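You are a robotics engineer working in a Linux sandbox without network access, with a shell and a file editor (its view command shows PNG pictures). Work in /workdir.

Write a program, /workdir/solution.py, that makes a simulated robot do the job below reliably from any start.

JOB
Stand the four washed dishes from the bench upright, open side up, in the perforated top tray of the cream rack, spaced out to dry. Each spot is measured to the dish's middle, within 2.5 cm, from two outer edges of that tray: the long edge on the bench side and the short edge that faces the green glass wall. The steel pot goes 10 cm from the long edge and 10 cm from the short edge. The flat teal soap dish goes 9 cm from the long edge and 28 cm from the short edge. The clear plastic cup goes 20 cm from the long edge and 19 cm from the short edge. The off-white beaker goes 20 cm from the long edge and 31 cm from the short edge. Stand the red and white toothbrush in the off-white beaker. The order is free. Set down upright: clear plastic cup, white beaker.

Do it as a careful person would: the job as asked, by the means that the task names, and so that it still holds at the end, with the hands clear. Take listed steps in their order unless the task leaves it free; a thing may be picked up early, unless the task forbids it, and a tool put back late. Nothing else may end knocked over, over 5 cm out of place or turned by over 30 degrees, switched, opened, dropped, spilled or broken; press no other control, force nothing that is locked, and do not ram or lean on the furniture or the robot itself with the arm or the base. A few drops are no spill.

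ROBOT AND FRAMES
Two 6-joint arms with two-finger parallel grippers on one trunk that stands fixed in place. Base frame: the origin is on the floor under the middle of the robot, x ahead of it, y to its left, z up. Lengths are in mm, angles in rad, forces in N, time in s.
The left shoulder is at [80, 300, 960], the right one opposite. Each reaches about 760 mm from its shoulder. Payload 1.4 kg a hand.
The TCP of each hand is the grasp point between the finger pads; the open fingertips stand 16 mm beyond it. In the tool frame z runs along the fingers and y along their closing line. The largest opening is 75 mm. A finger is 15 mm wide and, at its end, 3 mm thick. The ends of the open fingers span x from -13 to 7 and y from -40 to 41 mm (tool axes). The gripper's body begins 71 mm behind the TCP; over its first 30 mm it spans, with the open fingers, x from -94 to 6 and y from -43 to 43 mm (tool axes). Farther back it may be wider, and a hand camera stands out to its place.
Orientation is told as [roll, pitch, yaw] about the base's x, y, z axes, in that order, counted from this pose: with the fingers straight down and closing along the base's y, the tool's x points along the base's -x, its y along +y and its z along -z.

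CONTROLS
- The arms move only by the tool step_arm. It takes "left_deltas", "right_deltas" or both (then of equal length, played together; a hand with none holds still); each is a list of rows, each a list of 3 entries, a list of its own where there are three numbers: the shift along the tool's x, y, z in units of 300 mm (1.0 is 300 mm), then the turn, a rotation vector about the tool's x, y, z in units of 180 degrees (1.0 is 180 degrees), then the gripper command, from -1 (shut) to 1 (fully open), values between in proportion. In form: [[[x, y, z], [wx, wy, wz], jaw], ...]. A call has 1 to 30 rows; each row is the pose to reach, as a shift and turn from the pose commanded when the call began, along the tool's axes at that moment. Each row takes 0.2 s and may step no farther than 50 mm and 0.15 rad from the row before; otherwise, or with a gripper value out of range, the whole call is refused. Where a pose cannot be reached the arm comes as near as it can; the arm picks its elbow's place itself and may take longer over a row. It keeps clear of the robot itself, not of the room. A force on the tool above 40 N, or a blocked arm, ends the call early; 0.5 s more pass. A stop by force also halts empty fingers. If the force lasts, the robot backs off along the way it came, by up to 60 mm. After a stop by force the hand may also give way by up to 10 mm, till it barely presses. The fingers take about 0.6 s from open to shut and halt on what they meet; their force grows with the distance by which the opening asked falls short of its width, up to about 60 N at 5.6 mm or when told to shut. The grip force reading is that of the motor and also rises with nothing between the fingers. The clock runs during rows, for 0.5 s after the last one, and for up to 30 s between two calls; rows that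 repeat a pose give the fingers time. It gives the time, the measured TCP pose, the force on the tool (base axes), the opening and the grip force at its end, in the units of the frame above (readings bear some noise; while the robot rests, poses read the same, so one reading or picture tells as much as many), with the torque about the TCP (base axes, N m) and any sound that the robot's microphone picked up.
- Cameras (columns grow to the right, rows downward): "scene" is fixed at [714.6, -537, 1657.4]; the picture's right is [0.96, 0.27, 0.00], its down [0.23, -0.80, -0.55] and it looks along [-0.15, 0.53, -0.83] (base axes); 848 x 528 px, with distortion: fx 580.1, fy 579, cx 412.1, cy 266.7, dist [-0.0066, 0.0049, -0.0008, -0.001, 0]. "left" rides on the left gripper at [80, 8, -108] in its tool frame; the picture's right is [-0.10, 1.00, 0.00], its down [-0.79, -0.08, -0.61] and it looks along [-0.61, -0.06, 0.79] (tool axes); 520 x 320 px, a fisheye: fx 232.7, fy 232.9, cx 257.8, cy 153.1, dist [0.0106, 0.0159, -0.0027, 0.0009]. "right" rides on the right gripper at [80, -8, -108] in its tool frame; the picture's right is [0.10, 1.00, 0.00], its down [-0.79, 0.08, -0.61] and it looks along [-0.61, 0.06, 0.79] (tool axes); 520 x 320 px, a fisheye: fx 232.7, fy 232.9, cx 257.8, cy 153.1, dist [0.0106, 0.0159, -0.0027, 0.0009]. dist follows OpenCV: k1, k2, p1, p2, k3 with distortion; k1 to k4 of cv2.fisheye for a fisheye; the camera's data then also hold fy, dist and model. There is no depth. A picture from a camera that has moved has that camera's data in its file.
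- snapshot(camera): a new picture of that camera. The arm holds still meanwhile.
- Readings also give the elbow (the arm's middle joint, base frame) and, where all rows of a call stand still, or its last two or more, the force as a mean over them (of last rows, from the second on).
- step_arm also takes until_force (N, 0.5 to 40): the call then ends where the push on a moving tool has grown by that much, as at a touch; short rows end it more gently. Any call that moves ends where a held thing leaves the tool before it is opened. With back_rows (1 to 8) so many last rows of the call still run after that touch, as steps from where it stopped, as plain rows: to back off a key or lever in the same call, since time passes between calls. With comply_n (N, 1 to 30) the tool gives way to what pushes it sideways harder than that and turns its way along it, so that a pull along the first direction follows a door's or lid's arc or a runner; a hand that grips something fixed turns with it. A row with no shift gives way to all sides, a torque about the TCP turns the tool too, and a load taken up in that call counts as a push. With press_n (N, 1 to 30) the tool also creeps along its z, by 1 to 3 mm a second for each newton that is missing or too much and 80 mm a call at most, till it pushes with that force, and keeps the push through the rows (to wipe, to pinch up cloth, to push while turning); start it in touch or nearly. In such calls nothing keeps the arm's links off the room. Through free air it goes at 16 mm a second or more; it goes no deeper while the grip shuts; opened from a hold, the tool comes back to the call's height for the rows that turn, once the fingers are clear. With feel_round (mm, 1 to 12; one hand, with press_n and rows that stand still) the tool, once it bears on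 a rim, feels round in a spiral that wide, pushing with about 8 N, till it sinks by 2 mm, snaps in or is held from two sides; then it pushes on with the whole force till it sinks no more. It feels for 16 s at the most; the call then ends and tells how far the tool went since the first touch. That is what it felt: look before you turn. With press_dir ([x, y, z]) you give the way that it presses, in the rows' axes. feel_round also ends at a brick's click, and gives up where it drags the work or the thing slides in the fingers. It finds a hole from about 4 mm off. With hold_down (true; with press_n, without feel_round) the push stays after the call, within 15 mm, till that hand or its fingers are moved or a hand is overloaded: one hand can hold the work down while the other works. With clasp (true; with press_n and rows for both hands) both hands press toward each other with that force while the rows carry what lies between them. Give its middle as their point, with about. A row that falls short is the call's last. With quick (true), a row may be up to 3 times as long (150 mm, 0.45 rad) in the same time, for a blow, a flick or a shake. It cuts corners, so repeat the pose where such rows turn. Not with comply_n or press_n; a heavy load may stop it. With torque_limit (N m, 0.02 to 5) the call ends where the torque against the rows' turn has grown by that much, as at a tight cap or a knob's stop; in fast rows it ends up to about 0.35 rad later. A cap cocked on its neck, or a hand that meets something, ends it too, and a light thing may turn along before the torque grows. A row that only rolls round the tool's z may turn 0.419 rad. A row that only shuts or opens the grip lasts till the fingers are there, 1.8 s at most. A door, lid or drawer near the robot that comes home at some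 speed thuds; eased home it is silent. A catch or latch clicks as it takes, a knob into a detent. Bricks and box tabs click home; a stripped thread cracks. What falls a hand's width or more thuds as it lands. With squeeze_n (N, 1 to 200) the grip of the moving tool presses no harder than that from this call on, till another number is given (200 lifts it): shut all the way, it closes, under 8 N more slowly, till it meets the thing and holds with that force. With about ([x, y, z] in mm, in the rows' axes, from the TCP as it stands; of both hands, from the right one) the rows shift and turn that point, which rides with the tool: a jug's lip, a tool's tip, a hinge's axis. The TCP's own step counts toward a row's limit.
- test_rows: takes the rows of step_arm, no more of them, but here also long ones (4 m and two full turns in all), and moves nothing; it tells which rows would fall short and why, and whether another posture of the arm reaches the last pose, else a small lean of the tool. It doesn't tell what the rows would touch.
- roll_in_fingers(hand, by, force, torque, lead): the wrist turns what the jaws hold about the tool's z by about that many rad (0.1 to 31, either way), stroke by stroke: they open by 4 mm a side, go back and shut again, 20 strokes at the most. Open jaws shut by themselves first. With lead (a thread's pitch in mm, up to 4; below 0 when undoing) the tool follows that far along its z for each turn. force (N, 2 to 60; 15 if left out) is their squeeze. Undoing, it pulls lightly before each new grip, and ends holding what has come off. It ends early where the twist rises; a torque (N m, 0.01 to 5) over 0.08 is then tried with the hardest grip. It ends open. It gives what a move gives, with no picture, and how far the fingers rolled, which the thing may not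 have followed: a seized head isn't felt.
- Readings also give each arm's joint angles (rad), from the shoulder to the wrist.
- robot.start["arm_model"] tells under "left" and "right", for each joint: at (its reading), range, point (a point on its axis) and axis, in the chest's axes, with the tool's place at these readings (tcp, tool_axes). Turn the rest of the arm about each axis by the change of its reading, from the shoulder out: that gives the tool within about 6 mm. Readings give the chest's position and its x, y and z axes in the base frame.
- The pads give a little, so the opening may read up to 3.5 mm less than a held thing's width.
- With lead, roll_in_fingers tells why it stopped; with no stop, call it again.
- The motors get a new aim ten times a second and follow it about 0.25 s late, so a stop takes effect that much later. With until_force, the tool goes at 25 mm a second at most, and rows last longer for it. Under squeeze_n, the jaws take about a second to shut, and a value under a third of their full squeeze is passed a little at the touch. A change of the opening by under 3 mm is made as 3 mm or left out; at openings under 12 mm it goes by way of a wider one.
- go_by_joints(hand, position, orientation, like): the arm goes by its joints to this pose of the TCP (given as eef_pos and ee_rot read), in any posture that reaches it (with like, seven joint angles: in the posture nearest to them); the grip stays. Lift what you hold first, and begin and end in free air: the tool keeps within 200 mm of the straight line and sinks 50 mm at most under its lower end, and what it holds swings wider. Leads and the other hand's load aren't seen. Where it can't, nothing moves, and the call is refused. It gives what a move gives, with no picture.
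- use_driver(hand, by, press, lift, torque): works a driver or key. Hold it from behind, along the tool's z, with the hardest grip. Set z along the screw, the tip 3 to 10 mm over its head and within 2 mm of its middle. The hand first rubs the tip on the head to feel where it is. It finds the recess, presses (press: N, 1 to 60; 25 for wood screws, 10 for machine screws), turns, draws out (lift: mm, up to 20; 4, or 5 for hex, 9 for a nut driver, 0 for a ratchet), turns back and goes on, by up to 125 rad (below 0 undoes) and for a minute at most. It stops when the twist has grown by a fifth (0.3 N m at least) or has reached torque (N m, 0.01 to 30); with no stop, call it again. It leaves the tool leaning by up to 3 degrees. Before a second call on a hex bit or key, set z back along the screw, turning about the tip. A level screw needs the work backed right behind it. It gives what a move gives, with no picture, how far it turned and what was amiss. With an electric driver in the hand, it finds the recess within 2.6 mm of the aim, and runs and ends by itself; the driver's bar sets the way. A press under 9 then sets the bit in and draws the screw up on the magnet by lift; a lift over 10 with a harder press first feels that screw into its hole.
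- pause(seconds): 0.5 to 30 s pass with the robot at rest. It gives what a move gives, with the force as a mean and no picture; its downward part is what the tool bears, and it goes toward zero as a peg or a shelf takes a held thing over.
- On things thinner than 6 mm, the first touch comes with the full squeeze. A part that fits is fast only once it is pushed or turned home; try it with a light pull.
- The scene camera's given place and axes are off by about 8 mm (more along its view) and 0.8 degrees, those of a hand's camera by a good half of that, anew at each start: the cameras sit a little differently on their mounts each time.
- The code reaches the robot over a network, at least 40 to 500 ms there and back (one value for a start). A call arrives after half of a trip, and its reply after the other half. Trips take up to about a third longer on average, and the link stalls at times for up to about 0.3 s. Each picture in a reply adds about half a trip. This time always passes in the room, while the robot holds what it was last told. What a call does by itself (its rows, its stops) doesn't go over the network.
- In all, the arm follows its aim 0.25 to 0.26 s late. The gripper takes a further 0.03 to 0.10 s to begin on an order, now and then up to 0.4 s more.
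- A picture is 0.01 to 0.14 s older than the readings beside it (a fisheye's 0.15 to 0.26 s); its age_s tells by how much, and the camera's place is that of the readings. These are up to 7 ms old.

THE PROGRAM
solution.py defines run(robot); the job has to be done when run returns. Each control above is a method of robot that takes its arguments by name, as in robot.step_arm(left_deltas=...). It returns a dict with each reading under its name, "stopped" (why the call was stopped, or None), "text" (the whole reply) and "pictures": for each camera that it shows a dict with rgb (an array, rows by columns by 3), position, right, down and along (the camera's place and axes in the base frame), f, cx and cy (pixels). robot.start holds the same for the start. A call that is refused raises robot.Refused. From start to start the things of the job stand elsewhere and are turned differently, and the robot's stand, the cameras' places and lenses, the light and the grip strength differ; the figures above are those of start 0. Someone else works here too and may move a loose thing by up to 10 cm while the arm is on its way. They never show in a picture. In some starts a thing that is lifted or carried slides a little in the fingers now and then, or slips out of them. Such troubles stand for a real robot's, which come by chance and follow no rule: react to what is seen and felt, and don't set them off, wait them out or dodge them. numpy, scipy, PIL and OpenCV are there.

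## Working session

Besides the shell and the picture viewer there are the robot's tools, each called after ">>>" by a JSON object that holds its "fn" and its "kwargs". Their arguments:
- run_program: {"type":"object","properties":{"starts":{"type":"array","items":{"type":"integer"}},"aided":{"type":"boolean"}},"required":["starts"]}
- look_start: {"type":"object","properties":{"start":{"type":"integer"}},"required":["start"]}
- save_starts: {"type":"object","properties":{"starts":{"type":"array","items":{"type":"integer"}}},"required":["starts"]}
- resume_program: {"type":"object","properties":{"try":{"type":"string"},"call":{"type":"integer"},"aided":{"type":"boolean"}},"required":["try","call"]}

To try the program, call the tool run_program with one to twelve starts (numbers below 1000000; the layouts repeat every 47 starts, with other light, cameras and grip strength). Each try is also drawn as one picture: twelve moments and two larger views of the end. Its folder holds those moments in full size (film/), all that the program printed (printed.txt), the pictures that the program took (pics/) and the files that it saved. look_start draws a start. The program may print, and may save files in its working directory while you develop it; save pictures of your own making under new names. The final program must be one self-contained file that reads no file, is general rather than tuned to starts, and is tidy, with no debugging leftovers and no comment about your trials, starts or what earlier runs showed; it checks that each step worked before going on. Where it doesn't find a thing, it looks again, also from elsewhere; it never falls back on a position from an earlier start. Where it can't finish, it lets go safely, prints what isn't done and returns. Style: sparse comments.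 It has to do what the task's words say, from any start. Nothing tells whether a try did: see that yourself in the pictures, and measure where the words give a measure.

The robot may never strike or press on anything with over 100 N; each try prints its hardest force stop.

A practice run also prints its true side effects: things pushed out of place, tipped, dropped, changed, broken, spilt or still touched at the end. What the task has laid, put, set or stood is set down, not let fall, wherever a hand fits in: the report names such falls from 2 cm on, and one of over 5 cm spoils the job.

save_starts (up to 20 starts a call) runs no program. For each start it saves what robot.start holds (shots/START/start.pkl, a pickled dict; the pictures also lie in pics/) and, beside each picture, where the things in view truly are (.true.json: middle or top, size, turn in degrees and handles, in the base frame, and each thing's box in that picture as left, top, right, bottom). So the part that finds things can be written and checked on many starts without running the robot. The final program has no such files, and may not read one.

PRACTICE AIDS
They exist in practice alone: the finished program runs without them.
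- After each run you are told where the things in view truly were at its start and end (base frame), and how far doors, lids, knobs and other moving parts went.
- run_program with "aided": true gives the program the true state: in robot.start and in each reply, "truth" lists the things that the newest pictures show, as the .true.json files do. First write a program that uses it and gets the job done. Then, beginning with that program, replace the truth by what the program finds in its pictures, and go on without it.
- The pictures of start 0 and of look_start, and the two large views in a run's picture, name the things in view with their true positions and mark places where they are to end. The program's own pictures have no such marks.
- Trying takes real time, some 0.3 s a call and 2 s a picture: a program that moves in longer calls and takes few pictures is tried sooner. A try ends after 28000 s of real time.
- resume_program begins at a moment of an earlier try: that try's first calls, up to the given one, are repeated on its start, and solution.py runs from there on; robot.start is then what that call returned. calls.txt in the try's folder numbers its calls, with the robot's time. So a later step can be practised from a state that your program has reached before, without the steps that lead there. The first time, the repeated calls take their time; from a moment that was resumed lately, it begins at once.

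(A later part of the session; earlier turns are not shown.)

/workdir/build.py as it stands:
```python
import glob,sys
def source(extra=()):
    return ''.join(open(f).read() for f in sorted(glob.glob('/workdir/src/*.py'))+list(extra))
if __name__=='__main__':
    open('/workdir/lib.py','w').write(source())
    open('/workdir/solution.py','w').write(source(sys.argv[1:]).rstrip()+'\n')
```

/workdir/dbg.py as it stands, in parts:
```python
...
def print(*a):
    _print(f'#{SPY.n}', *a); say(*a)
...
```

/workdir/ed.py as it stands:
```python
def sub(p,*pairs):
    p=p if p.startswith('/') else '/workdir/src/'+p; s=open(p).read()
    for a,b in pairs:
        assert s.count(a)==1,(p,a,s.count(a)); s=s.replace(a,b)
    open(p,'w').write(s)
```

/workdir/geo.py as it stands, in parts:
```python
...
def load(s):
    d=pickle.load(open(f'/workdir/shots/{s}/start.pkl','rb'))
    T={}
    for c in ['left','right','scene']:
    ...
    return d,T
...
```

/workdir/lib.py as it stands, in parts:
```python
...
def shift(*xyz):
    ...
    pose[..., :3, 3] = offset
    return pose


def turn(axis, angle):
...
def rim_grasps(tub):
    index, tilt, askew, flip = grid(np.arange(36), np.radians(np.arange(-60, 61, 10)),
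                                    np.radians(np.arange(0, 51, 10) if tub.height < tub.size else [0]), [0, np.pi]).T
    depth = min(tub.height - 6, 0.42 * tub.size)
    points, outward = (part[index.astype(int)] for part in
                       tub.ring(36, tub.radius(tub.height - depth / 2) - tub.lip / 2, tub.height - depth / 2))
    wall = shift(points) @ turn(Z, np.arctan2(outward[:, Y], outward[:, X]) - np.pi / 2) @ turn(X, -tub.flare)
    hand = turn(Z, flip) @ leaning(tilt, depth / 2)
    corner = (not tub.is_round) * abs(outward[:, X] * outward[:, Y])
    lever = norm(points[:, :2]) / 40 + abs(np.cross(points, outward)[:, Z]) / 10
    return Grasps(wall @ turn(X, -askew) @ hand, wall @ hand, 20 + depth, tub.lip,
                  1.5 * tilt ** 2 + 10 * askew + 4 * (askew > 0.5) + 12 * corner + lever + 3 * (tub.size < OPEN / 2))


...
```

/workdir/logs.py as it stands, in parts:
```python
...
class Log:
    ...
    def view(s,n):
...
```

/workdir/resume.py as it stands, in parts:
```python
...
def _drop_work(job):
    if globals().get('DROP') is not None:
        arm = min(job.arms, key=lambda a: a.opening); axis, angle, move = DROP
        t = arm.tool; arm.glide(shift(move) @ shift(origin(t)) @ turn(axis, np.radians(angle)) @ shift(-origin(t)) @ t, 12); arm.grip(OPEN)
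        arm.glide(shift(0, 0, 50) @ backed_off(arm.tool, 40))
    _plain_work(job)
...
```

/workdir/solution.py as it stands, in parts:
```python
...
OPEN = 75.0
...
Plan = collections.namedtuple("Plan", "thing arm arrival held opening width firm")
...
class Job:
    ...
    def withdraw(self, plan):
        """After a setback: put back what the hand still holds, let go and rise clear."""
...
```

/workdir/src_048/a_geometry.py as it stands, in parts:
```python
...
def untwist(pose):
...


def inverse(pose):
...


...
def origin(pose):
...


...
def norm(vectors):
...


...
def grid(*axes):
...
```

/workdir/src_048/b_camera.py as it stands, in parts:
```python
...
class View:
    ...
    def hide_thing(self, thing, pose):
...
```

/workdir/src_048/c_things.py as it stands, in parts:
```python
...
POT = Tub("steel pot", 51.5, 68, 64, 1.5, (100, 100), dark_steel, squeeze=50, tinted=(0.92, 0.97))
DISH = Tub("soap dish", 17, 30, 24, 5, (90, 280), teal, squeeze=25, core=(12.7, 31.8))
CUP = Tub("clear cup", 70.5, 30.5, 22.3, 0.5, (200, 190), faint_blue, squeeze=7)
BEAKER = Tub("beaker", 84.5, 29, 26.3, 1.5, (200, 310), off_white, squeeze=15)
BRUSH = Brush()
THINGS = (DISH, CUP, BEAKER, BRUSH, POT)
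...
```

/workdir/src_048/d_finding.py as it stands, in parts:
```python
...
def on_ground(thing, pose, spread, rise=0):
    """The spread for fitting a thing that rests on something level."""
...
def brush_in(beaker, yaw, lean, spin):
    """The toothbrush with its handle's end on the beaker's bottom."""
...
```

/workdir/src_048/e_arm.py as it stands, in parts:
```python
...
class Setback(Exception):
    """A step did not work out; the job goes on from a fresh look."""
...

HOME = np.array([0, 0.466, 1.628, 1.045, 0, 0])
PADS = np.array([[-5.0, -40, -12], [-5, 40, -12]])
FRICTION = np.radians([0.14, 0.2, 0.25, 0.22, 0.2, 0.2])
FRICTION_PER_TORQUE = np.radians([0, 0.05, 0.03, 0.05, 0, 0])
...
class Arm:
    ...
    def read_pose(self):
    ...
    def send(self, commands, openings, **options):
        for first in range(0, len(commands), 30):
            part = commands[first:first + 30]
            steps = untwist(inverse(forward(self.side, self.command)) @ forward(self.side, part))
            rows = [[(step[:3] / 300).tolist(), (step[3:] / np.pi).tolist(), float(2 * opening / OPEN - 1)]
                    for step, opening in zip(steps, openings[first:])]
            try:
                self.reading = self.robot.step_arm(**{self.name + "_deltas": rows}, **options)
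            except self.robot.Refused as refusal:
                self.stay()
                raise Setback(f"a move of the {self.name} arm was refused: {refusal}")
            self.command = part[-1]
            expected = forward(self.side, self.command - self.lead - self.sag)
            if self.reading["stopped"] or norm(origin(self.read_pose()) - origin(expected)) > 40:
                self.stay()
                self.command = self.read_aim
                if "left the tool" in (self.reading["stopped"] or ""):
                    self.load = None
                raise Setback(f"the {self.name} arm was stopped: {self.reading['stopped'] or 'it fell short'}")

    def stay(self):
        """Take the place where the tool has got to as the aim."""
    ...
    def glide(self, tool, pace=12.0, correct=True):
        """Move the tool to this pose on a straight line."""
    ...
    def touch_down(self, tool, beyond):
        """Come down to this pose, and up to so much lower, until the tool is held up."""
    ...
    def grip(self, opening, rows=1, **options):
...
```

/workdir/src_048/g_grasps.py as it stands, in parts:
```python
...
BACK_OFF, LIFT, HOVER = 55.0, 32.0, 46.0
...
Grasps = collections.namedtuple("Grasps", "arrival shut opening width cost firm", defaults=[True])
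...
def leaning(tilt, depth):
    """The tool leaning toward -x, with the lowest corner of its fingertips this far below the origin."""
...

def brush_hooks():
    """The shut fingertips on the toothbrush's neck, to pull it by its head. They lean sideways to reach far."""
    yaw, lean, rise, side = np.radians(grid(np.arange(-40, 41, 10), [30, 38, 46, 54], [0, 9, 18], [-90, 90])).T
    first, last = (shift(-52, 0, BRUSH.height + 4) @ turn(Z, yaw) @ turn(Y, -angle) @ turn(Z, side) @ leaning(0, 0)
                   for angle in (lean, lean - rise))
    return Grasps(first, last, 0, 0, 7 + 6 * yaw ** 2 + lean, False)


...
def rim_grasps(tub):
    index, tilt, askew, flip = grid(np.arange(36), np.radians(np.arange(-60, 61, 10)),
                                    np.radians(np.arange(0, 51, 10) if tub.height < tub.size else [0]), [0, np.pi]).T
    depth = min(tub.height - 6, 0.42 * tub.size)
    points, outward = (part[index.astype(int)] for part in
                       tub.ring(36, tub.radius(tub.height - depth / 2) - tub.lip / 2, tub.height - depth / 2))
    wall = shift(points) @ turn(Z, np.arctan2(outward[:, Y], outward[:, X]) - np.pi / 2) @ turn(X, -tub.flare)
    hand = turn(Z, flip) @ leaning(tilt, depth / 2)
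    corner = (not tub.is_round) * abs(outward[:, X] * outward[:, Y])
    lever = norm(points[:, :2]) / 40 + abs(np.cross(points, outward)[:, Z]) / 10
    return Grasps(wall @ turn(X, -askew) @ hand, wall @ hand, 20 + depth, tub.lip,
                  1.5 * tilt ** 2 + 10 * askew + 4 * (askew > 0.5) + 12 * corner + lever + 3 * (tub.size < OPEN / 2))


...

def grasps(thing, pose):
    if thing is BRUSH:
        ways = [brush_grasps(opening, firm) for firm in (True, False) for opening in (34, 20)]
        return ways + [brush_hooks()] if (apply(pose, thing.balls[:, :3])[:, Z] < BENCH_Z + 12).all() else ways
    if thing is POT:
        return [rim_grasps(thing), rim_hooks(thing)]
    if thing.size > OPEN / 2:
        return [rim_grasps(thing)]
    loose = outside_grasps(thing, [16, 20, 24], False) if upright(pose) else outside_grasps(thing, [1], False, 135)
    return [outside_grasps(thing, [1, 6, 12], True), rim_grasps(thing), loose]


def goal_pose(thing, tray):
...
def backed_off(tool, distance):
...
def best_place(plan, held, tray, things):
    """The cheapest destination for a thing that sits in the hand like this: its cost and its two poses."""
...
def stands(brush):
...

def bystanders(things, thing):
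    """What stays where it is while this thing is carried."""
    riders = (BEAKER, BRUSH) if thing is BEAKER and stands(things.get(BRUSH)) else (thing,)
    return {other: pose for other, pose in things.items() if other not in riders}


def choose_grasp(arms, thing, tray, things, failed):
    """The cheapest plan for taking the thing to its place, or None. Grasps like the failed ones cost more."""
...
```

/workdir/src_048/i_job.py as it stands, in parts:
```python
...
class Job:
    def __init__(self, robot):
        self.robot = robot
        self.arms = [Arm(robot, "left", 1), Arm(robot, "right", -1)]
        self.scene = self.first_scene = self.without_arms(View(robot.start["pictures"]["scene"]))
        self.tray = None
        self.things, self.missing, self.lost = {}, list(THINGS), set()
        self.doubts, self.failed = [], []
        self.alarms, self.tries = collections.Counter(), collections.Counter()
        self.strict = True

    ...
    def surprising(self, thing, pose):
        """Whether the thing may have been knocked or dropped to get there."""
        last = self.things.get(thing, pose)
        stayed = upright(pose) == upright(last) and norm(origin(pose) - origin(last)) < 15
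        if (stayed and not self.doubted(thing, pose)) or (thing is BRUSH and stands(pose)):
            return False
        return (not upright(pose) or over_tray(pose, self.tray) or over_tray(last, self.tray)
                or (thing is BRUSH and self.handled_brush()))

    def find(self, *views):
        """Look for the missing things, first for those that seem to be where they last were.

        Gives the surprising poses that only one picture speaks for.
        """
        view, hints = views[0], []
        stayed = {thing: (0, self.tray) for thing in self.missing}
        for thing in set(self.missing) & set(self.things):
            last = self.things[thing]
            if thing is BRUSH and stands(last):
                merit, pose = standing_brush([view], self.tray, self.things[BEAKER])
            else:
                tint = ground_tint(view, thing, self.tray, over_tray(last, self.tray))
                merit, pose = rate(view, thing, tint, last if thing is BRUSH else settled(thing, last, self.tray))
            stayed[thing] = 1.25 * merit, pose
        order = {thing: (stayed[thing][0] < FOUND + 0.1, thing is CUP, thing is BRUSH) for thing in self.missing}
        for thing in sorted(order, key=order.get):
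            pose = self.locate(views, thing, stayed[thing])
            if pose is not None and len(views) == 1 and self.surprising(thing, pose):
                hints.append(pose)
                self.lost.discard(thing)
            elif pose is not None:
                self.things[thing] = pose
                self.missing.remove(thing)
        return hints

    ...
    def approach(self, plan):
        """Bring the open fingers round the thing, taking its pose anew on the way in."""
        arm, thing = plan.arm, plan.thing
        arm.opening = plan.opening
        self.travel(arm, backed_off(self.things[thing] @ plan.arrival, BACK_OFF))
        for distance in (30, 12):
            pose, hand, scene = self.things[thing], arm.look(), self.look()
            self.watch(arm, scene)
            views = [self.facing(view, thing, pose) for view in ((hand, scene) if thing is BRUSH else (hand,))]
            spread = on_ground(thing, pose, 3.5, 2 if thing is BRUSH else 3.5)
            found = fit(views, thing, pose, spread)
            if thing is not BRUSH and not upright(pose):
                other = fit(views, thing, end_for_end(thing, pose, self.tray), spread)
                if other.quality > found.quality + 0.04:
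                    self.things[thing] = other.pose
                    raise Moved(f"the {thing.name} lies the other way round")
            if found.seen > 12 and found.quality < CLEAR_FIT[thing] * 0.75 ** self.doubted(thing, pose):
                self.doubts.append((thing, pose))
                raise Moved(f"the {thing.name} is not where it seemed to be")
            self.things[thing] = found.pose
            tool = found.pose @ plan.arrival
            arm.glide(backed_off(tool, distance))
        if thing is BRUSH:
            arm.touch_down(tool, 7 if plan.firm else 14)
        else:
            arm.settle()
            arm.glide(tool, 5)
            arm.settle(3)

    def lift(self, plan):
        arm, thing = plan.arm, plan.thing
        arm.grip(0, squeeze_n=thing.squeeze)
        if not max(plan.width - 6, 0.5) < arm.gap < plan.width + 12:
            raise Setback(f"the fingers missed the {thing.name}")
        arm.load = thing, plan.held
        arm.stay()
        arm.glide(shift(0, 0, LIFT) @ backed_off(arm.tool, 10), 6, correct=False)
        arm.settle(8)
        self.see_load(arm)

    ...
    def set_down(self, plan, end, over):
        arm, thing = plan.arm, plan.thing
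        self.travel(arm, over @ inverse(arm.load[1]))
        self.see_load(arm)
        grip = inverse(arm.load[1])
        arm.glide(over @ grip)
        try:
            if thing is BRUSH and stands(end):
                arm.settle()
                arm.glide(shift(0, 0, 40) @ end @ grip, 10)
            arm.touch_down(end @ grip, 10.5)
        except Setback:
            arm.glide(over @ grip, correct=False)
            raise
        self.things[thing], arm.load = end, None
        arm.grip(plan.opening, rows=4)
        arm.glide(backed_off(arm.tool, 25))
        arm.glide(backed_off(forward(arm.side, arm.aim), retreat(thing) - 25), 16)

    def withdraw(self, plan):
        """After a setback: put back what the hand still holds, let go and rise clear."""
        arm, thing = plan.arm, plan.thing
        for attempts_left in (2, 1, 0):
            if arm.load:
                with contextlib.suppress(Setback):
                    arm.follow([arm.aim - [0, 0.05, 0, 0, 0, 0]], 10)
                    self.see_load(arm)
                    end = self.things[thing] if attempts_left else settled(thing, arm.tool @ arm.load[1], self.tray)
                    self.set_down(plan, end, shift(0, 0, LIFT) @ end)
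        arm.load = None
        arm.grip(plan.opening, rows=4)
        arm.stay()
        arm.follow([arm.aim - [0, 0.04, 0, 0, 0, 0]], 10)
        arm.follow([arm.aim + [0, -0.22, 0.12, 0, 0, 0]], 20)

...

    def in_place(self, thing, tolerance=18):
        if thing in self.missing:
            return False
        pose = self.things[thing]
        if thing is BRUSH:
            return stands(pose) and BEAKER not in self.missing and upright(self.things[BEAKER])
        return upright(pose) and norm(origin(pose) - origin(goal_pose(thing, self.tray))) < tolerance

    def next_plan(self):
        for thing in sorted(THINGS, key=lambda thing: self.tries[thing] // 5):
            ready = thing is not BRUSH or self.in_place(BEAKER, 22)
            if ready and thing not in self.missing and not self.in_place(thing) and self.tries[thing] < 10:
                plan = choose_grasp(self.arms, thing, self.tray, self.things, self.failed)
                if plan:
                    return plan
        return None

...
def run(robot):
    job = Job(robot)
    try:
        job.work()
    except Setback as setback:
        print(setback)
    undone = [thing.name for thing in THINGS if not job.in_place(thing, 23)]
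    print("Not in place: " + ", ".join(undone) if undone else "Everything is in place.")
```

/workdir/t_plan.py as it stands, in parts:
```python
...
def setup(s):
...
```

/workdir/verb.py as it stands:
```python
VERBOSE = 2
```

```bash
cd /workdir && python3 - <<'E'
import glob,re,pickle,collections,os
for f in sorted(glob.glob('runs/*/log.pkl')):
    if 'left the tool' not in open(f.replace('log.pkl','printed.txt')).read(): continue
    try: L=pickle.load(open(f,'rb'))['log']
    except Exception: continue
    prev=None
    for n,k,kw,r in L:
        if k!='step_arm': continue
        if r.get('stopped') and 'left the' in r['stopped']:
            h='left' if 'left_deltas' in kw else 'right'
            print(f[5:-8],n,'gap before',prev[h+'_finger_gap'],'after',r[h+'_finger_gap'],'F',r[h+'_finger_force'],[l for l in r['text'].split('\n') if 'heard' in l])
        prev=r
E
cat t_plan.py; cat > t_dishplan.py <<'E'
from t_plan import *
E
grep -h 'PLAN soap' runs/0[2-4]*/dbg.txt | sed 's/.*PLAN//' | awk '{print $3,$11,$13,$14,$15,$16}' | sort | uniq -c | sort -rn | head -40
```

```text
011_start190 174 gap before 7.0 after 0.0 F 39.3 []
023_start2654 151 gap before 14.0 after 0.0 F 21.7 []
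026_start3428 148 gap before 5.9 after 0.0 F 40.0 []
026_start3428 170 gap before 6.2 after 0.0 F 40.0 []
026_start3428 191 gap before 6.2 after 0.0 F 40.4 []
030_start4852 143 gap before 6.3 after 0.0 F 40.5 []
031_start4852 21 gap before 6.3 after 0.0 F 39.0 []
044_start7007 141 gap before 6.3 after 0.0 F 46.0 []
047_start5594 53 gap before 1.8 after 0.0 F 3.2 []
from t_dims import *
class R:
    def __init__(s,d): s.start=d
def setup(s):
    d,T=load(s); r=R(d); arms=[Arm(r,'left',1),Arm(r,'right',-1)]
    tray=shift(T['tray']['top'])@turn(Z,np.radians(T['tray']['yaw']+90))
    return arms,tray,{th:truth(T,k) for k,th in KEY.items()}
if __name__=='__main__':
  order=[KEY[k] for k in sys.argv[2].split(',')]
  for s in eval(sys.argv[1]):
    arms,tray,things=setup(s); out=f'{s:2d} {origin(tray)[:2]}'; t=time.time()
    for th in order:
        b=choose_grasp(arms,th,tray,things,[])
        if b is None: out+=f' | {th.name[-4:]} NONE            '
        else:
            tool=things[th]@b.arrival; ask=np.degrees(norm(untwist(b.held@b.arrival)[3:]))
            out+=f' | {th.name[-4:]} {b.arm.name[0]} c{best_place(b,b.held,tray,things)[0]:4.1f} t{np.degrees(np.arccos(-tool[2,2])):2.0f} a{ask:2.0f} {b.arrival[0,3] if th is BRUSH else b.width:3.0f} d{th.height-backed_off(b.arrival,0)[2,3]:2.0f}{"" if b.firm else "!"}'
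        if th is BRUSH: things[th]=destinations(th,tray,things)[0][0]
        else: things[th]=goal_pose(th,tray)
    print(out,f'{time.time()-t:.1f}s',flush=True)
     12 ('left', 19 0', [-42.0, -6.0, 22.0])
      7 None     
      6 ('left', 28 0', [-42.0, 9.0, 23.0])
      4 ('left', 39 20', [-45.0, -6.0, 20.0])
      4 ('left', 35 0', [-8.0, 61.0, 23.0])
      3 ('left', 28 0', [1.0, 61.0, 23.0])
      2 ('left', 40 20', [-46.0, 7.0, 21.0])
      2 ('left', 35 10', [-44.0, 9.0, 22.0])
      2 ('left', 35 10', [-44.0, -3.0, 22.0])
      2 ('left', 31 10', [-44.0, -5.0, 22.0])
      2 ('left', 28 0', [-7.0, 61.0, 23.0])
      2 ('left', 22 0', [-42.0, 7.0, 23.0])
      1 ('right', 19 0', [42.0, 6.0, 22.0])
      1 ('left', 53 0', [-2.0, -61.0, 21.0])
      1 ('left', 53 0', [-10.0, -61.0, 21.0])
      1 ('left', 44 0', [-9.0, -61.0, 22.0])
      1 ('left', 43 20', [-46.0, 9.0, 21.0])
      1 ('left', 40 20', [-46.0, -7.0, 21.0])
      1 ('left', 40 20', [-46.0, -5.0, 21.0])
      1 ('left', 39 20', [-45.0, 6.0, 20.0])
      1 ('left', 35 0', [-42.0, 10.0, 23.0])
      1 ('left', 35 0', [-42.0, -2.0, 23.0])
      1 ('left', 31 10', [-44.0, 7.0, 22.0])
      1 ('left', 31 10', [-44.0, -7.0, 22.0])
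      1 ('left', 29 10', [-44.0, 6.0, 21.0])
      1 ('left', 29 10', [-44.0, -6.0, 21.0])
      1 ('left', 22 0', [-42.0, -7.0, 23.0])
```

```bash
cd /workdir && python3 build.py && cat > t_dishplan.py <<'E'
from t_plan import *
import multiprocessing as mp
def desc(arms,tray,things):
    b=choose_grasp(arms,DISH,tray,things,[])
    if b is None: return 'NONE'
    p=origin(inverse(b.held)); corner=(abs(p[:2])-DISH.core>6).all()
    tool=things[DISH]@b.arrival; ask=np.degrees(norm(untwist(b.held@b.arrival)[3:]))
    return f"{b.arm.name[0]} t{np.degrees(np.arccos(-tool[2,2])):2.0f} a{ask:2.0f} at {p.round()[:2].tolist()} {'CORNER' if corner else ''} {'' if b.firm else 'drag'}"
def one(s):
    arms,tray,things=setup(s); return s,origin(things[DISH]).round()[:2].tolist(),desc(arms,tray,things)
if __name__=='__main__':
    with mp.Pool(2) as p:
        for r in p.map(one,range(47)):
            if len(sys.argv)<2 or 'CORNER' in r[2] or 'drag' in r[2] or 'NONE' in r[2] or ' a 0' not in r[2]: print(*r)
E
python3 t_dishplan.py x
```

```text
0 [748.0, 224.0] l t35 a10 at [-42.0, 9.0]  
1 [788.0, 324.0] l t40 a20 at [-42.0, -5.0]  
7 [708.0, 211.0] l t29 a10 at [-42.0, -6.0]  
9 [748.0, 245.0] l t35 a10 at [-42.0, 9.0]  
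10 [745.0, 254.0] l t35 a10 at [-42.0, 9.0]  
11 [773.0, 286.0] l t39 a20 at [-42.0, 6.0]  
13 [784.0, 208.0] l t43 a20 at [-42.0, 9.0]  
15 [729.0, 230.0] l t31 a10 at [-42.0, -5.0]  
17 [754.0, 308.0] l t39 a20 at [-42.0, -6.0]  
18 [747.0, 241.0] l t35 a10 at [-42.0, 9.0]  
20 [735.0, 256.0] l t31 a10 at [-42.0, -5.0]  
24 [707.0, 261.0] l t31 a10 at [-42.0, -7.0]  
31 [784.0, 264.0] l t43 a20 at [-42.0, 9.0]  
32 [768.0, 291.0] l t40 a20 at [-42.0, -7.0]  
33 [745.0, 161.0] l t39 a20 at [-42.0, 6.0]  
34 [815.0, -177.0] r t56 a10 at [-39.0, -46.0] CORNER 
38 [774.0, 251.0] l t40 a20 at [-42.0, -7.0]  
39 [769.0, 207.0] l t40 a20 at [-42.0, -5.0]  
43 [736.0, 209.0] l t29 a10 at [-42.0, 6.0]  
46 [777.0, 354.0] l t39 a20 at [-42.0, -6.0]  
```

```bash
cd /workdir && cat > t_corner.py <<'E'
from t_dishplan import *
import lib,inspect
SRC=inspect.getsource(lib.rim_grasps)
def variant(w):
    exec(SRC.replace('12 * corner',f'{w} * corner'),lib.__dict__)
def job(a):
    w,s,k=a; variant(w); arms,tray,things=setup(s)
    if k:
        r=np.random.default_rng(100*s+k)
        for _ in range(200):
            d=r.uniform(50,100); an=r.uniform(0,6.28); p=shift(d*np.cos(an),d*np.sin(an),0)@things[DISH]@turn(Z,r.uniform(-.5,.5))
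            ok=min(norm(origin(p)-[80,y,960]) for y in (300,-300))<770 and origin(inverse(tray)@p)[0]>225
            if ok and all(norm((origin(p)-origin(q))[:2])>75+t.size for t,q in things.items() if t is not DISH): break
        else: return None
        things[DISH]=p
    return w,s,k,origin(things[DISH]).round()[:2].tolist(),desc(arms,tray,things)
if __name__=='__main__':
    with mp.Pool(2) as p:
        for r in p.map(job,[(w,34,0) for w in (12,25,60,1000)]): print(r)
        for w in (12,40):
            R=[r for r in p.map(job,[(w,s,k) for s in range(47) for k in (1,2)]) if r]
            print(w,len(R),'corner',sum('CORNER' in r[4] for r in R),'none',sum('NONE' in r[4] for r in R),collections.Counter(r[4][6:9] for r in R))
            for r in R:
                if 'CORNER' in r[4] or 'NONE' in r[4] or r[4][7] in '345': print('  ',r)
E
time python3 t_corner.py
```

```text
(12, 34, 0, [815.0, -177.0], 'r t56 a10 at [-39.0, -46.0] CORNER ')
(25, 34, 0, [815.0, -177.0], 'r t56 a10 at [-42.0, -35.0]  ')
(60, 34, 0, [815.0, -177.0], 'r t56 a10 at [-42.0, -35.0]  ')
(1000, 34, 0, [815.0, -177.0], 'r t56 a10 at [-42.0, -35.0]  ')
12 94 corner 3 none 1 Counter({'a 0': 66, 'a20': 13, 'a10': 9, 'a30': 5, '': 1})
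   (12, 0, 1, [820.0, 201.0], 'l t60 a20 at [-33.0, -54.0] CORNER ')
   (12, 9, 1, [827.0, 211.0], 'l t56 a30 at [-42.0, -36.0]  ')
   (12, 10, 1, [825.0, 262.0], 'l t60 a20 at [-33.0, -54.0] CORNER ')
   (12, 13, 1, [815.0, 167.0], 'l t50 a30 at [-42.0, -16.0]  ')
   (12, 18, 1, [823.0, 273.0], 'l t60 a20 at [-25.0, -59.0] CORNER ')
   (12, 20, 2, [827.0, 233.0], 'l t56 a30 at [-42.0, 10.0]  ')
   (12, 28, 1, [817.0, 308.0], 'l t49 a30 at [-42.0, -6.0]  ')
   (12, 43, 1, [808.0, 144.0], 'NONE')
   (12, 46, 2, [826.0, 296.0], 'l t56 a30 at [-42.0, 10.0]  ')
40 94 corner 0 none 1 Counter({'a 0': 66, 'a20': 10, 'a10': 9, 'a30': 8, '': 1})
   (40, 0, 1, [820.0, 201.0], 'l t56 a30 at [-42.0, -10.0]  ')
   (40, 9, 1, [827.0, 211.0], 'l t56 a30 at [-42.0, -36.0]  ')
   (40, 10, 1, [825.0, 262.0], 'l t56 a30 at [-42.0, -10.0]  ')
   (40, 13, 1, [815.0, 167.0], 'l t50 a30 at [-42.0, -16.0]  ')
   (40, 18, 1, [823.0, 273.0], 'l t56 a30 at [-42.0, -10.0]  ')
   (40, 20, 2, [827.0, 233.0], 'l t56 a30 at [-42.0, 10.0]  ')
   (40, 28, 1, [817.0, 308.0], 'l t49 a30 at [-42.0, -6.0]  ')
   (40, 43, 1, [808.0, 144.0], 'NONE')
   (40, 46, 2, [826.0, 296.0], 'l t56 a30 at [-42.0, 10.0]  ')
real	0m54.903s
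user	1m39.179s
sys	0m6.260s
```

```bash
cd /workdir && python3 - <<'E'
from ed import sub
sub('e_arm.py',
 ("""HOME = np.array([0, 0.466, 1.628, 1.045, 0, 0])
""","""HOME = np.array([0, 0.466, 1.628, 1.045, 0, 0])
EMPTY = 0.5
"""),
 ("""            if self.reading["stopped"] or norm(origin(self.read_pose()) - origin(expected)) > 40:
                self.stay()
                self.command = self.read_aim
                if "left the tool" in (self.reading["stopped"] or ""):
                    self.load = None
                raise Setback(f"the {self.name} arm was stopped: {self.reading['stopped'] or 'it fell short'}")
""","""            trouble = self.reading["stopped"]
            if trouble or norm(origin(self.read_pose()) - origin(expected)) > 40:
                trouble = f"the {self.name} arm was stopped: {trouble or 'it fell short'}"
                self.stay()
                self.command = self.read_aim
            if self.load and self.gap < EMPTY:
                trouble, self.load = f"the {self.load[0].name} has slipped out of the fingers", None
            if trouble:
                raise Setback(trouble)
"""))
sub('g_grasps.py',
 ("+ 12 * corner +","+ 40 * corner +"),
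 ("""def brush_hooks():
""",'''def neck_grasps():
    """From any side, on the part of the toothbrush that stands out of the beaker."""
    spin, tilt, flip = np.radians(grid(np.arange(0, 360, 15), np.arange(0, 51, 10), [0, 180])).T
    poses = shift(-27, 0, BRUSH.axis_z) @ turn(X, spin) @ turn(Z, flip) @ leaning(tilt, 9)
    return Grasps(poses, poses, 34, 6, tilt ** 2)


def brush_hooks():
'''),
 ("""def grasps(thing, pose):
    if thing is BRUSH:
""","""def grasps(thing, pose):
    if in_beaker(thing, pose):
        return [neck_grasps()]
    if thing is BRUSH:
"""),
 ("""def bystanders(things, thing):
""",'''def in_beaker(thing, pose):
    return thing is BRUSH and stands(pose)


def lifting(thing, pose):
    """The shift that takes a thing clear of what it rests on or stands in."""
    return shift(62 * ([0, 0, 1] - pose[:3, X])) if in_beaker(thing, pose) else shift(0, 0, LIFT)


def bystanders(things, thing):
'''))
sub('i_job.py',
 ("""        self.things, self.missing, self.lost = {}, list(THINGS), set()
""","""        self.things, self.missing, self.lost, self.not_set_down = {}, list(THINGS), set(), set()
"""),
 ("or (thing is BRUSH and stands(pose)):","or in_beaker(thing, pose):"),
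 ("            if thing is BRUSH and stands(last):","            if in_beaker(thing, last):"),
 ("            if thing is BRUSH and stands(end):","            if in_beaker(thing, end):"),
 ("""            spread = on_ground(thing, pose, 3.5, 2 if thing is BRUSH else 3.5)
""","""            spread = on_ground(thing, pose, 3.5, 2 if thing is BRUSH else 3.5)
            if in_beaker(thing, pose):
                views, spread = [view.hide_thing(BEAKER, self.things[BEAKER]) for view in views], (3, 3, 2, 0.05, 0.05, 0)
"""),
 ("""        if thing is BRUSH:
            arm.touch_down(tool, 7 if plan.firm else 14)
""","""        if thing is BRUSH and not stands(pose):
            arm.touch_down(tool, 7 if plan.firm else 14)
"""),
 ("max(plan.width - 6, 0.5) <","max(plan.width - 6, EMPTY) <"),
 ("""        arm.load = thing, plan.held
        arm.stay()
        arm.glide(shift(0, 0, LIFT) @ backed_off(arm.tool, 10), 6, correct=False)
""","""        arm.load = thing, plan.held
        self.not_set_down.add(thing)
        arm.stay()
        arm.glide(lifting(thing, self.things[thing]) @ backed_off(arm.tool, 10), 6, correct=False)
"""),
 ("""        arm.grip(plan.opening, rows=4)
        arm.glide(backed_off(arm.tool, 25))
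""","""        self.not_set_down.discard(thing)
        arm.grip(plan.opening, rows=4)
        arm.glide(backed_off(arm.tool, 25))
"""),
 ("self.set_down(plan, end, shift(0, 0, LIFT) @ end)","self.set_down(plan, end, lifting(thing, end) @ end)"),
 ("""    def next_plan(self):
        for thing in sorted(THINGS, key=lambda thing: self.tries[thing] // 5):
            ready = thing is not BRUSH or self.in_place(BEAKER, 22)
            if ready and thing not in self.missing and not self.in_place(thing) and self.tries[thing] < 10:
""",'''    def done(self, thing, tolerance=18):
        """A thing that has only fallen into its place still has to be picked up and set down."""
        return self.in_place(thing, tolerance) and thing not in self.not_set_down

    def next_plan(self):
        for thing in sorted(THINGS, key=lambda thing: self.tries[thing] // 5):
            ready = thing is not BRUSH or self.in_place(BEAKER, 22)
            if ready and thing not in self.missing and not self.done(thing) and self.tries[thing] < 10:
'''),
 ("def in_place(self, thing, tolerance=18):","def in_place(self, thing, tolerance):"),
 ("""if not job.in_place(thing, 23)]
    print("Not in place: " + """,
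  """if not job.done(thing, 23)]
    print("Not done: " + """))
E
cat >> resume.py <<'E'
_drop_work0 = Job.work
def _mark_work(job):
    for k, v in KEYS.items():
        if v in globals().get('FALLEN', ()): job.not_set_down.add(k)
    _drop_work0(job)
Job.work = _mark_work
E
python3 build.py && python3 - <<'E'
from t_plan import *
import multiprocessing as mp
def one(a):
    s,yaw=a
    arms,tray,things=setup(s)
    for th in things:
        if th is not BRUSH: things[th]=goal_pose(th,tray)
    out=[]
    things[BRUSH]=brush_in(things[BEAKER],np.radians(yaw),np.radians(26),0)
    for th in (BRUSH,DISH,CUP,BEAKER,POT)[:1 if yaw else 5]:
        T={k:v for k,v in things.items() if k is not BRUSH or th in (BRUSH,POT)}
        b=choose_grasp(arms,th,tray,T,[])
        out.append(th.name[-5:]+(' NONE' if b is None else f" {b.arm.name[0]}{np.degrees(np.arccos(-(T[th]@b.arrival)[2,2])):.0f} c{best_place(b,b.held,tray,T)[0]:.1f}{'' if b.firm else '!'}"))
    return s,yaw,out
with mp.Pool(2) as p:
    R=p.map(one,[(s,y) for s in (0,1,6,8,17,23,26,34) for y in range(0,360,45)])
for s in (0,1,6,8,17,23,26,34): print(s,[r[2][0][6:] for r in R if r[0]==s],[r[2][1:] for r in R if r[0]==s][0])
E
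grep -n 'PLAN tooth' -A32 runs/047_start5349/dbg.txt | cut -c1-150 | grep -v send
```

```text
0 ['r68 c1.9', 'r68 c1.9', 'r68 c1.9', 'r65 c1.9', 'l42 c3.3', 'l72 c2.3', 'l65 c1.9', 'l68 c1.9'] [' dish r35 c3.0', 'r cup r0 c0.0', 'eaker l0 c0.0', 'l pot r4 c0.0']
1 ['r65 c1.9', 'r68 c1.9', 'r72 c1.9', 'r65 c1.9', 'l48 c3.9', 'l77 c3.0', 'l65 c3.0', 'l64 c3.0'] [' dish r35 c3.0', 'r cup l0 c0.0', 'eaker l0 c0.0', 'l pot r4 c0.0']
6 ['l77 c1.8', 'r64 c1.8', 'r77 c1.8', 'r65 c1.8', 'l48 c3.1', 'l72 c2.1', 'l64 c1.8', 'r83 c1.8'] [' dish r35 c3.0', 'r cup r0 c0.0', 'eaker l5 c0.0', 'l pot r4 c0.0']
8 ['r64 c1.8', 'r64 c1.8', 'r83 c1.8', 'l55 c3.7', 'l77 c2.9', 'l64 c2.9', 'l65 c3.0', 'r83 c1.8'] [' dish l28 c0.5', 'r cup l10 c0.0', 'eaker l0 c0.0', 'l pot l11 c0.0']
17 ['l77 c1.8', 'r64 c1.8', 'r77 c1.8', 'r65 c1.8', 'l55 c3.2', 'l77 c1.8', 'l64 c1.8', 'r83 c1.8'] [' dish r35 c3.0', 'r cup l10 c0.0', 'eaker l0 c0.0', 'l pot r4 c0.0']
23 ['l83 c1.8', 'l68 c1.9', 'r72 c3.4', 'r65 c3.0', 'l42 c3.5', 'l72 c1.8', 'l65 c1.8', 'l65 c1.8'] [' dish r19 c5.1', 'r cup r0 c0.0', 'eaker l5 c0.0', 'l pot r4 c0.0']
26 ['r65 c1.9', 'r68 c1.9', 'r72 c1.9', 'r65 c1.9', 'l55 c3.4', 'l72 c3.3', 'l65 c2.6', 'l68 c3.0'] [' dish r35 c3.0', 'r cup r0 c0.0', 'eaker l0 c0.0', 'l pot r4 c0.0']
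34 ['l74 c1.7', 'l74 c1.7', 'l83 c1.8', 'r64 c1.8', 'r72 c1.9', 'r42 c3.7', 'l83 c1.8', 'l74 c1.7'] [' dish r35 c3.0', 'r cup r0 c0.0', 'eaker r20 c0.0', 'l pot r4 c0.0']
119:#125 PLAN toothbrush ('right', 'firm True open 34 place 3.7 tilt 38 askew 0', [-45.0, 0.0, 17.0])
122-#129 fit 2 toothbrush q 0.79 seen 23 ev 16.3 moved [-0.9 -0.2 -0.2  0.   0.  -0.2] err [-0.5 -0.6 -0.2] tilt 90/90
124-#132 fit 2 toothbrush q 0.74 seen 14 ev 9.5 moved [ 0.5 -1.3 -0.9  0.   0.   0.6] err [-0.  -1.9 -1.1] tilt 90/90
134-#141 down [-0.5 -0.9 -0.3]
136-#142 grip 0 gap 6.3 F 28.8 miss [ 0.7 -0.   0.5]
138-#145 fit 2 toothbrush q 0.83 seen 40 ev 28.9 moved [ 0.3  0.  -1.5 -0.5  0.6 -0.4] err [-0.7 -0.1 -0.1] tilt 89/89
139-#145 fit 2 toothbrush q 0.83 seen 40 ev 28.9 moved [ 0.6 -0.  -1.4 -0.7  0.4 -0.4] err [-0.4 -0.1 -0.1] tilt 89/89
142-#149 fit 2 toothbrush q 0.79 seen 43 ev 29.0 moved [-0.3  0.6 -0.7  1.5  0.3  0.4] err [ 1.8  1.4 -1.5] tilt 7/7
143-#149 fit 2 toothbrush q 0.80 seen 43 ev 29.0 moved [-0.1 -0.1 -0.4  4.4 -0.  -0.3] err [ 1.3  0.6 -1.8] tilt 7/7
```

```bash
cd /workdir && cat > res_cfg.py <<'E'
RES = ('047_start5349', 150)
ROUNDS = 6
DROP = (2, 0, (0, 0, -15))
HANDLED = True
FALLEN = ('toothbrush',)
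E
python3 build.py verb.py dbg.py res_cfg.py resume.py
```

```text
(no output)
```

>>> {"fn": "resume_program", "kwargs": {"try": "047_start5349", "call": 150, "aided": true}}

```text
start 5349: the program ran to its end; ended at 326 s after 52 calls; force stops 0; side effects: grout brush on the floor; grout brush was dropped, not set down; picture: runs/053_start5349/film.png
truly, at the start (base frame, mm): steel pot middle [678.0, -260.0, 826.0], turned -90.0 degrees; top rack tray top [390.0, -50.0, 820.0], turned -90.0 degrees; soap dish middle [774.0, 251.0, 808.0], turned -90.0 degrees; clear dosing cup middle [647.0, -110.0, 835.0], turned -90.0 degrees; white beaker middle [639.0, 39.0, 843.0], turned -159.0 degrees; old toothbrush middle [665.0, -47.0, 805.0], turned -90.0 degrees; yellow bench drawer middle [754.0, -347.0, 669.0], slid to 0.0 (shut 0.0, open 330.0); green bench drawer middle [754.0, 200.0, 669.0], slid to 0.0 (shut 0.0, open 330.0)
truly, at the end (base frame, mm): steel pot middle [424.0, -140.0, 846.0], turned -32.0 degrees; top rack tray top [390.0, -50.0, 820.0], turned -90.0 degrees; soap dish middle [439.0, 37.0, 828.0], turned -88.0 degrees; clear dosing cup middle [322.0, -49.0, 855.0], turned -99.0 degrees; white beaker middle [331.0, 64.0, 863.0], turned -160.0 degrees; old toothbrush middle [-78.0, 196.0, 115.0], turned 96.0 degrees
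truly, parts that move: yellow bench drawer slides from 0 (shut) to 330 (open) mm: 0 at the start, 0 to 0 on the way, 0 at the end; green bench drawer slides from 0 (shut) to 330 (open) mm: 0 at the start, 0 to 0 on the way, 0 at the end
#52 Not done: toothbrush
#52 time 152 cpu 14
```

```bash
cd /workdir && cut -c1-210 runs/053_start5349/dbg.txt | head -40
```

```text
#1    send 2 miss [ 0.3  0.1 -0.9] F [2.4, 0.5, 2.1] gap 6.3
#2 TEXT ['heard: thud']
#2    send 1 miss [ 0.4 -0.1 -1.6] F [0.2, 0.4, -0.2] gap 74.7
#2 grip 75.0 gap 74.7 F 0.0 miss [ 0.4 -0.1 -1.6]
#3    send 8 miss [ 7.   3.7 -2. ] F [-5.1, 0.2, -3.0] gap 74.7
#4    send 16 miss [-6.9  6.2 -4.6] F [3.7, -4.0, 3.6] gap 74.7
#5 unchanged 0.59 [-0.0, 0.0, 0.0]
#5 locate toothbrush  stayed 0.00 False
#6    send 15 miss [ 0.7 -3.5  2.5] F [-7.8, -4.2, -4.1] gap 74.7
#7 locate toothbrush hand stayed 0.00 False
#8    send 15 miss [ 1.3 -1.3  1. ] F [4.7, -3.2, 4.7] gap 74.7
#9    send 10 miss [ 0.3 -0.7 -1.3] F [1.0, -1.0, 2.3] gap 74.7
#10 locate toothbrush hand stayed 0.00 False
#11    send 10 miss [-0.1  2.5 -0.5] F [3.7, -1.0, 0.4] gap 74.7
#12    send 17 miss [-3.  -2.1 -3.3] F [-7.8, -8.2, -3.4] gap 74.7
#13 locate toothbrush hand stayed 0.00 False
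#14    send 18 miss [-0.3 -2.9  2.5] F [4.3, -1.6, 2.9] gap 74.7
#15    send 12 miss [ 5.7 -1.1 -0.2] F [-12.0, -2.0, -4.5] gap 74.7
#16 locate toothbrush hand stayed 0.00 False
#17    send 12 miss [ 2.1 -1.9  1.7] F [5.0, -1.6, 3.0] gap 74.7
#18    send 11 miss [ 0.3  2.  -6.2] F [-4.5, 0.1, -0.4] gap 74.7
#19 locate toothbrush hand stayed 0.00 False
#20    send 11 miss [ 3.3  4.2 -2.3] F [3.4, 2.5, 2.4] gap 74.7
#20 SURVEY [('dish', [49.0, 86.0, 0.0], 'err [-0.3 -0.9  0.5] tilt 0/0'), ('beaker', [-59.0, 114.0, 0.0], 'err [ 0.3  0.4 -0.8] tilt 0/0'), ('pot', [288.0, -209.0, -20.0], 'err [ 0.1  1.3 -0.2] tilt 0/0'), ('to
#20 PLAN steel pot ('right', 'firm True open 48.56 place 0.0 tilt 30 askew 0', [-32.0, 58.0, 41.0])
#21    send 10 miss [-4.3  3.1  2.2] F [-3.4, 0.1, -1.5] gap 47.7
#22    send 5 miss [ 2.1  1.6 -1.5] F [-13.6, -3.1, -1.4] gap 47.7
#24 fit 1 steel pot q 0.38 seen 22 ev 5.6 moved [-4.  -1.7 -1.2  0.   0.   0. ] err [-3.9 -0.4 -1.4] tilt 0/0
#25    send 3 miss [-0.2  0.8 -2.7] F [-9.3, -1.5, -0.9] gap 47.7
#27 fit 1 steel pot q 0.41 seen 24 ev 6.8 moved [-1.9  0.  -2.6  0.   0.   0. ] err [-5.8 -0.3 -4. ] tilt 0/0
#28    send 2 miss [ 0.1  0.2 -2.7] F [-13.9, -2.6, -0.3] gap 47.7
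#29    send 1 miss [2.1 0.  0.2] F [5.7, 0.4, 0.5] gap 47.7
#30    send 1 miss [ 0.5  0.7 -4.6] F [-10.6, -1.8, -1.5] gap 47.7
#31    send 1 miss [-0.4  0.7 -4. ] F [-6.5, -0.7, -3.0] gap 47.7
#32    send 5 miss [ 0.5  0.8 -1.6] F [-15.4, -3.1, 0.2] gap 47.7
#33    send 1 miss [ 1.6  0.4 -0.8] F [-8.2, -2.2, -0.3] gap 7.0
#33 grip 0 gap 7.0 F 54.2 miss [ 1.6  0.4 -0.8]
#34    send 10 miss [ -8.2  -0.3 -18.8] F [5.9, 1.7, -4.7] gap 7.0
#35    send 5 miss [-0.6  1.8  5.7] F [14.3, 2.1, -1.2] gap 7.0
#37 fit 2 steel pot q 0.43 seen 34 ev 10.1 moved [-0.3  1.5 -1.1  0.8  0.5 -0.4] err [ 0.2 -1.7 -0.8] tilt 2/1
```

View /workdir/runs/053_start5349/film.png

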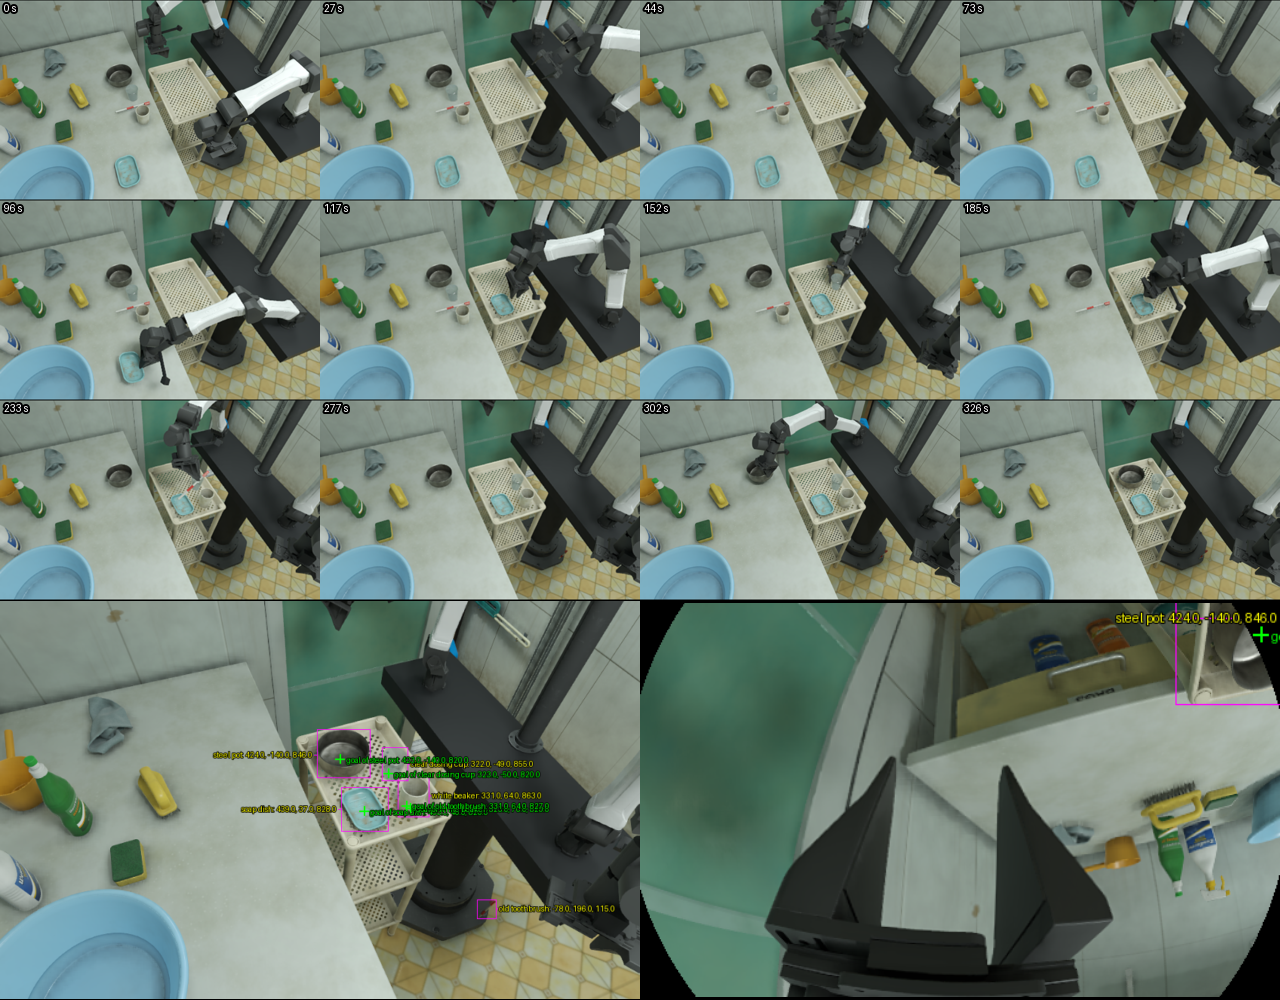

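```bash
cd /workdir && sed -i 's/(0, 0, -15)/(0, 0, -58)/' res_cfg.py && python3 - <<'E'
s=open('resume.py').read()
s=s.replace("arm.grip(OPEN)\n        arm.glide(shift(0, 0, 50) @ backed_off(arm.tool, 40))","arm.grip(34, rows=4)\n        job.withdraw(Plan(BRUSH, arm, None, None, 34, 6, True))")
open('resume.py','w').write(s)
E
python3 build.py verb.py dbg.py res_cfg.py resume.py; tail -18 solution.py
```

```text
    if globals().get('HANDLED'): job.failed.append(Plan(BRUSH, job.arms[0], np.eye(4), np.eye(4), 34, 6, True))
_plain_init = Job.__init__
Job.__init__ = _resumed_init

def _drop_work(job):
    if globals().get('DROP') is not None:
        arm = min(job.arms, key=lambda a: a.opening); axis, angle, move = DROP
        t = arm.tool; arm.glide(shift(move) @ shift(origin(t)) @ turn(axis, np.radians(angle)) @ shift(-origin(t)) @ t, 12); arm.grip(34, rows=4)
        job.withdraw(Plan(BRUSH, arm, None, None, 34, 6, True))
    _plain_work(job)
_plain_work = Job.work
Job.work = _drop_work
_drop_work0 = Job.work
def _mark_work(job):
    for k, v in KEYS.items():
        if v in globals().get('FALLEN', ()): job.not_set_down.add(k)
    _drop_work0(job)
Job.work = _mark_work
```

>>> {"fn": "resume_program", "kwargs": {"try": "047_start5349", "call": 150, "aided": true}}

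```text
start 5349: the program ran to its end; ended at 362 s after 82 calls; force stops 0; side effects: none; picture: runs/054_start5349/film.png
truly, at the start (base frame, mm): steel pot middle [678.0, -260.0, 826.0], turned -90.0 degrees; top rack tray top [390.0, -50.0, 820.0], turned -90.0 degrees; soap dish middle [774.0, 251.0, 808.0], turned -90.0 degrees; clear dosing cup middle [647.0, -110.0, 835.0], turned -90.0 degrees; white beaker middle [639.0, 39.0, 843.0], turned -159.0 degrees; old toothbrush middle [665.0, -47.0, 805.0], turned -90.0 degrees; yellow bench drawer middle [754.0, -347.0, 669.0], slid to 0.0 (shut 0.0, open 330.0); green bench drawer middle [754.0, 200.0, 669.0], slid to 0.0 (shut 0.0, open 330.0)
truly, at the end (base frame, mm): steel pot middle [425.0, -140.0, 846.0], turned -33.0 degrees; top rack tray top [390.0, -50.0, 820.0], turned -90.0 degrees; soap dish middle [439.0, 37.0, 828.0], turned -88.0 degrees; clear dosing cup middle [322.0, -49.0, 855.0], turned -99.0 degrees; white beaker middle [333.0, 68.0, 863.0], turned -162.0 degrees; old toothbrush middle [353.0, 81.0, 902.0], turned -146.0 degrees
truly, parts that move: yellow bench drawer slides from 0 (shut) to 330 (open) mm: 0 at the start, 0 to 0 on the way, 0 at the end; green bench drawer slides from 0 (shut) to 330 (open) mm: 0 at the start, 0 to 0 on the way, 0 at the end
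#82 Everything is in place.
#82 time 178 cpu 22
```

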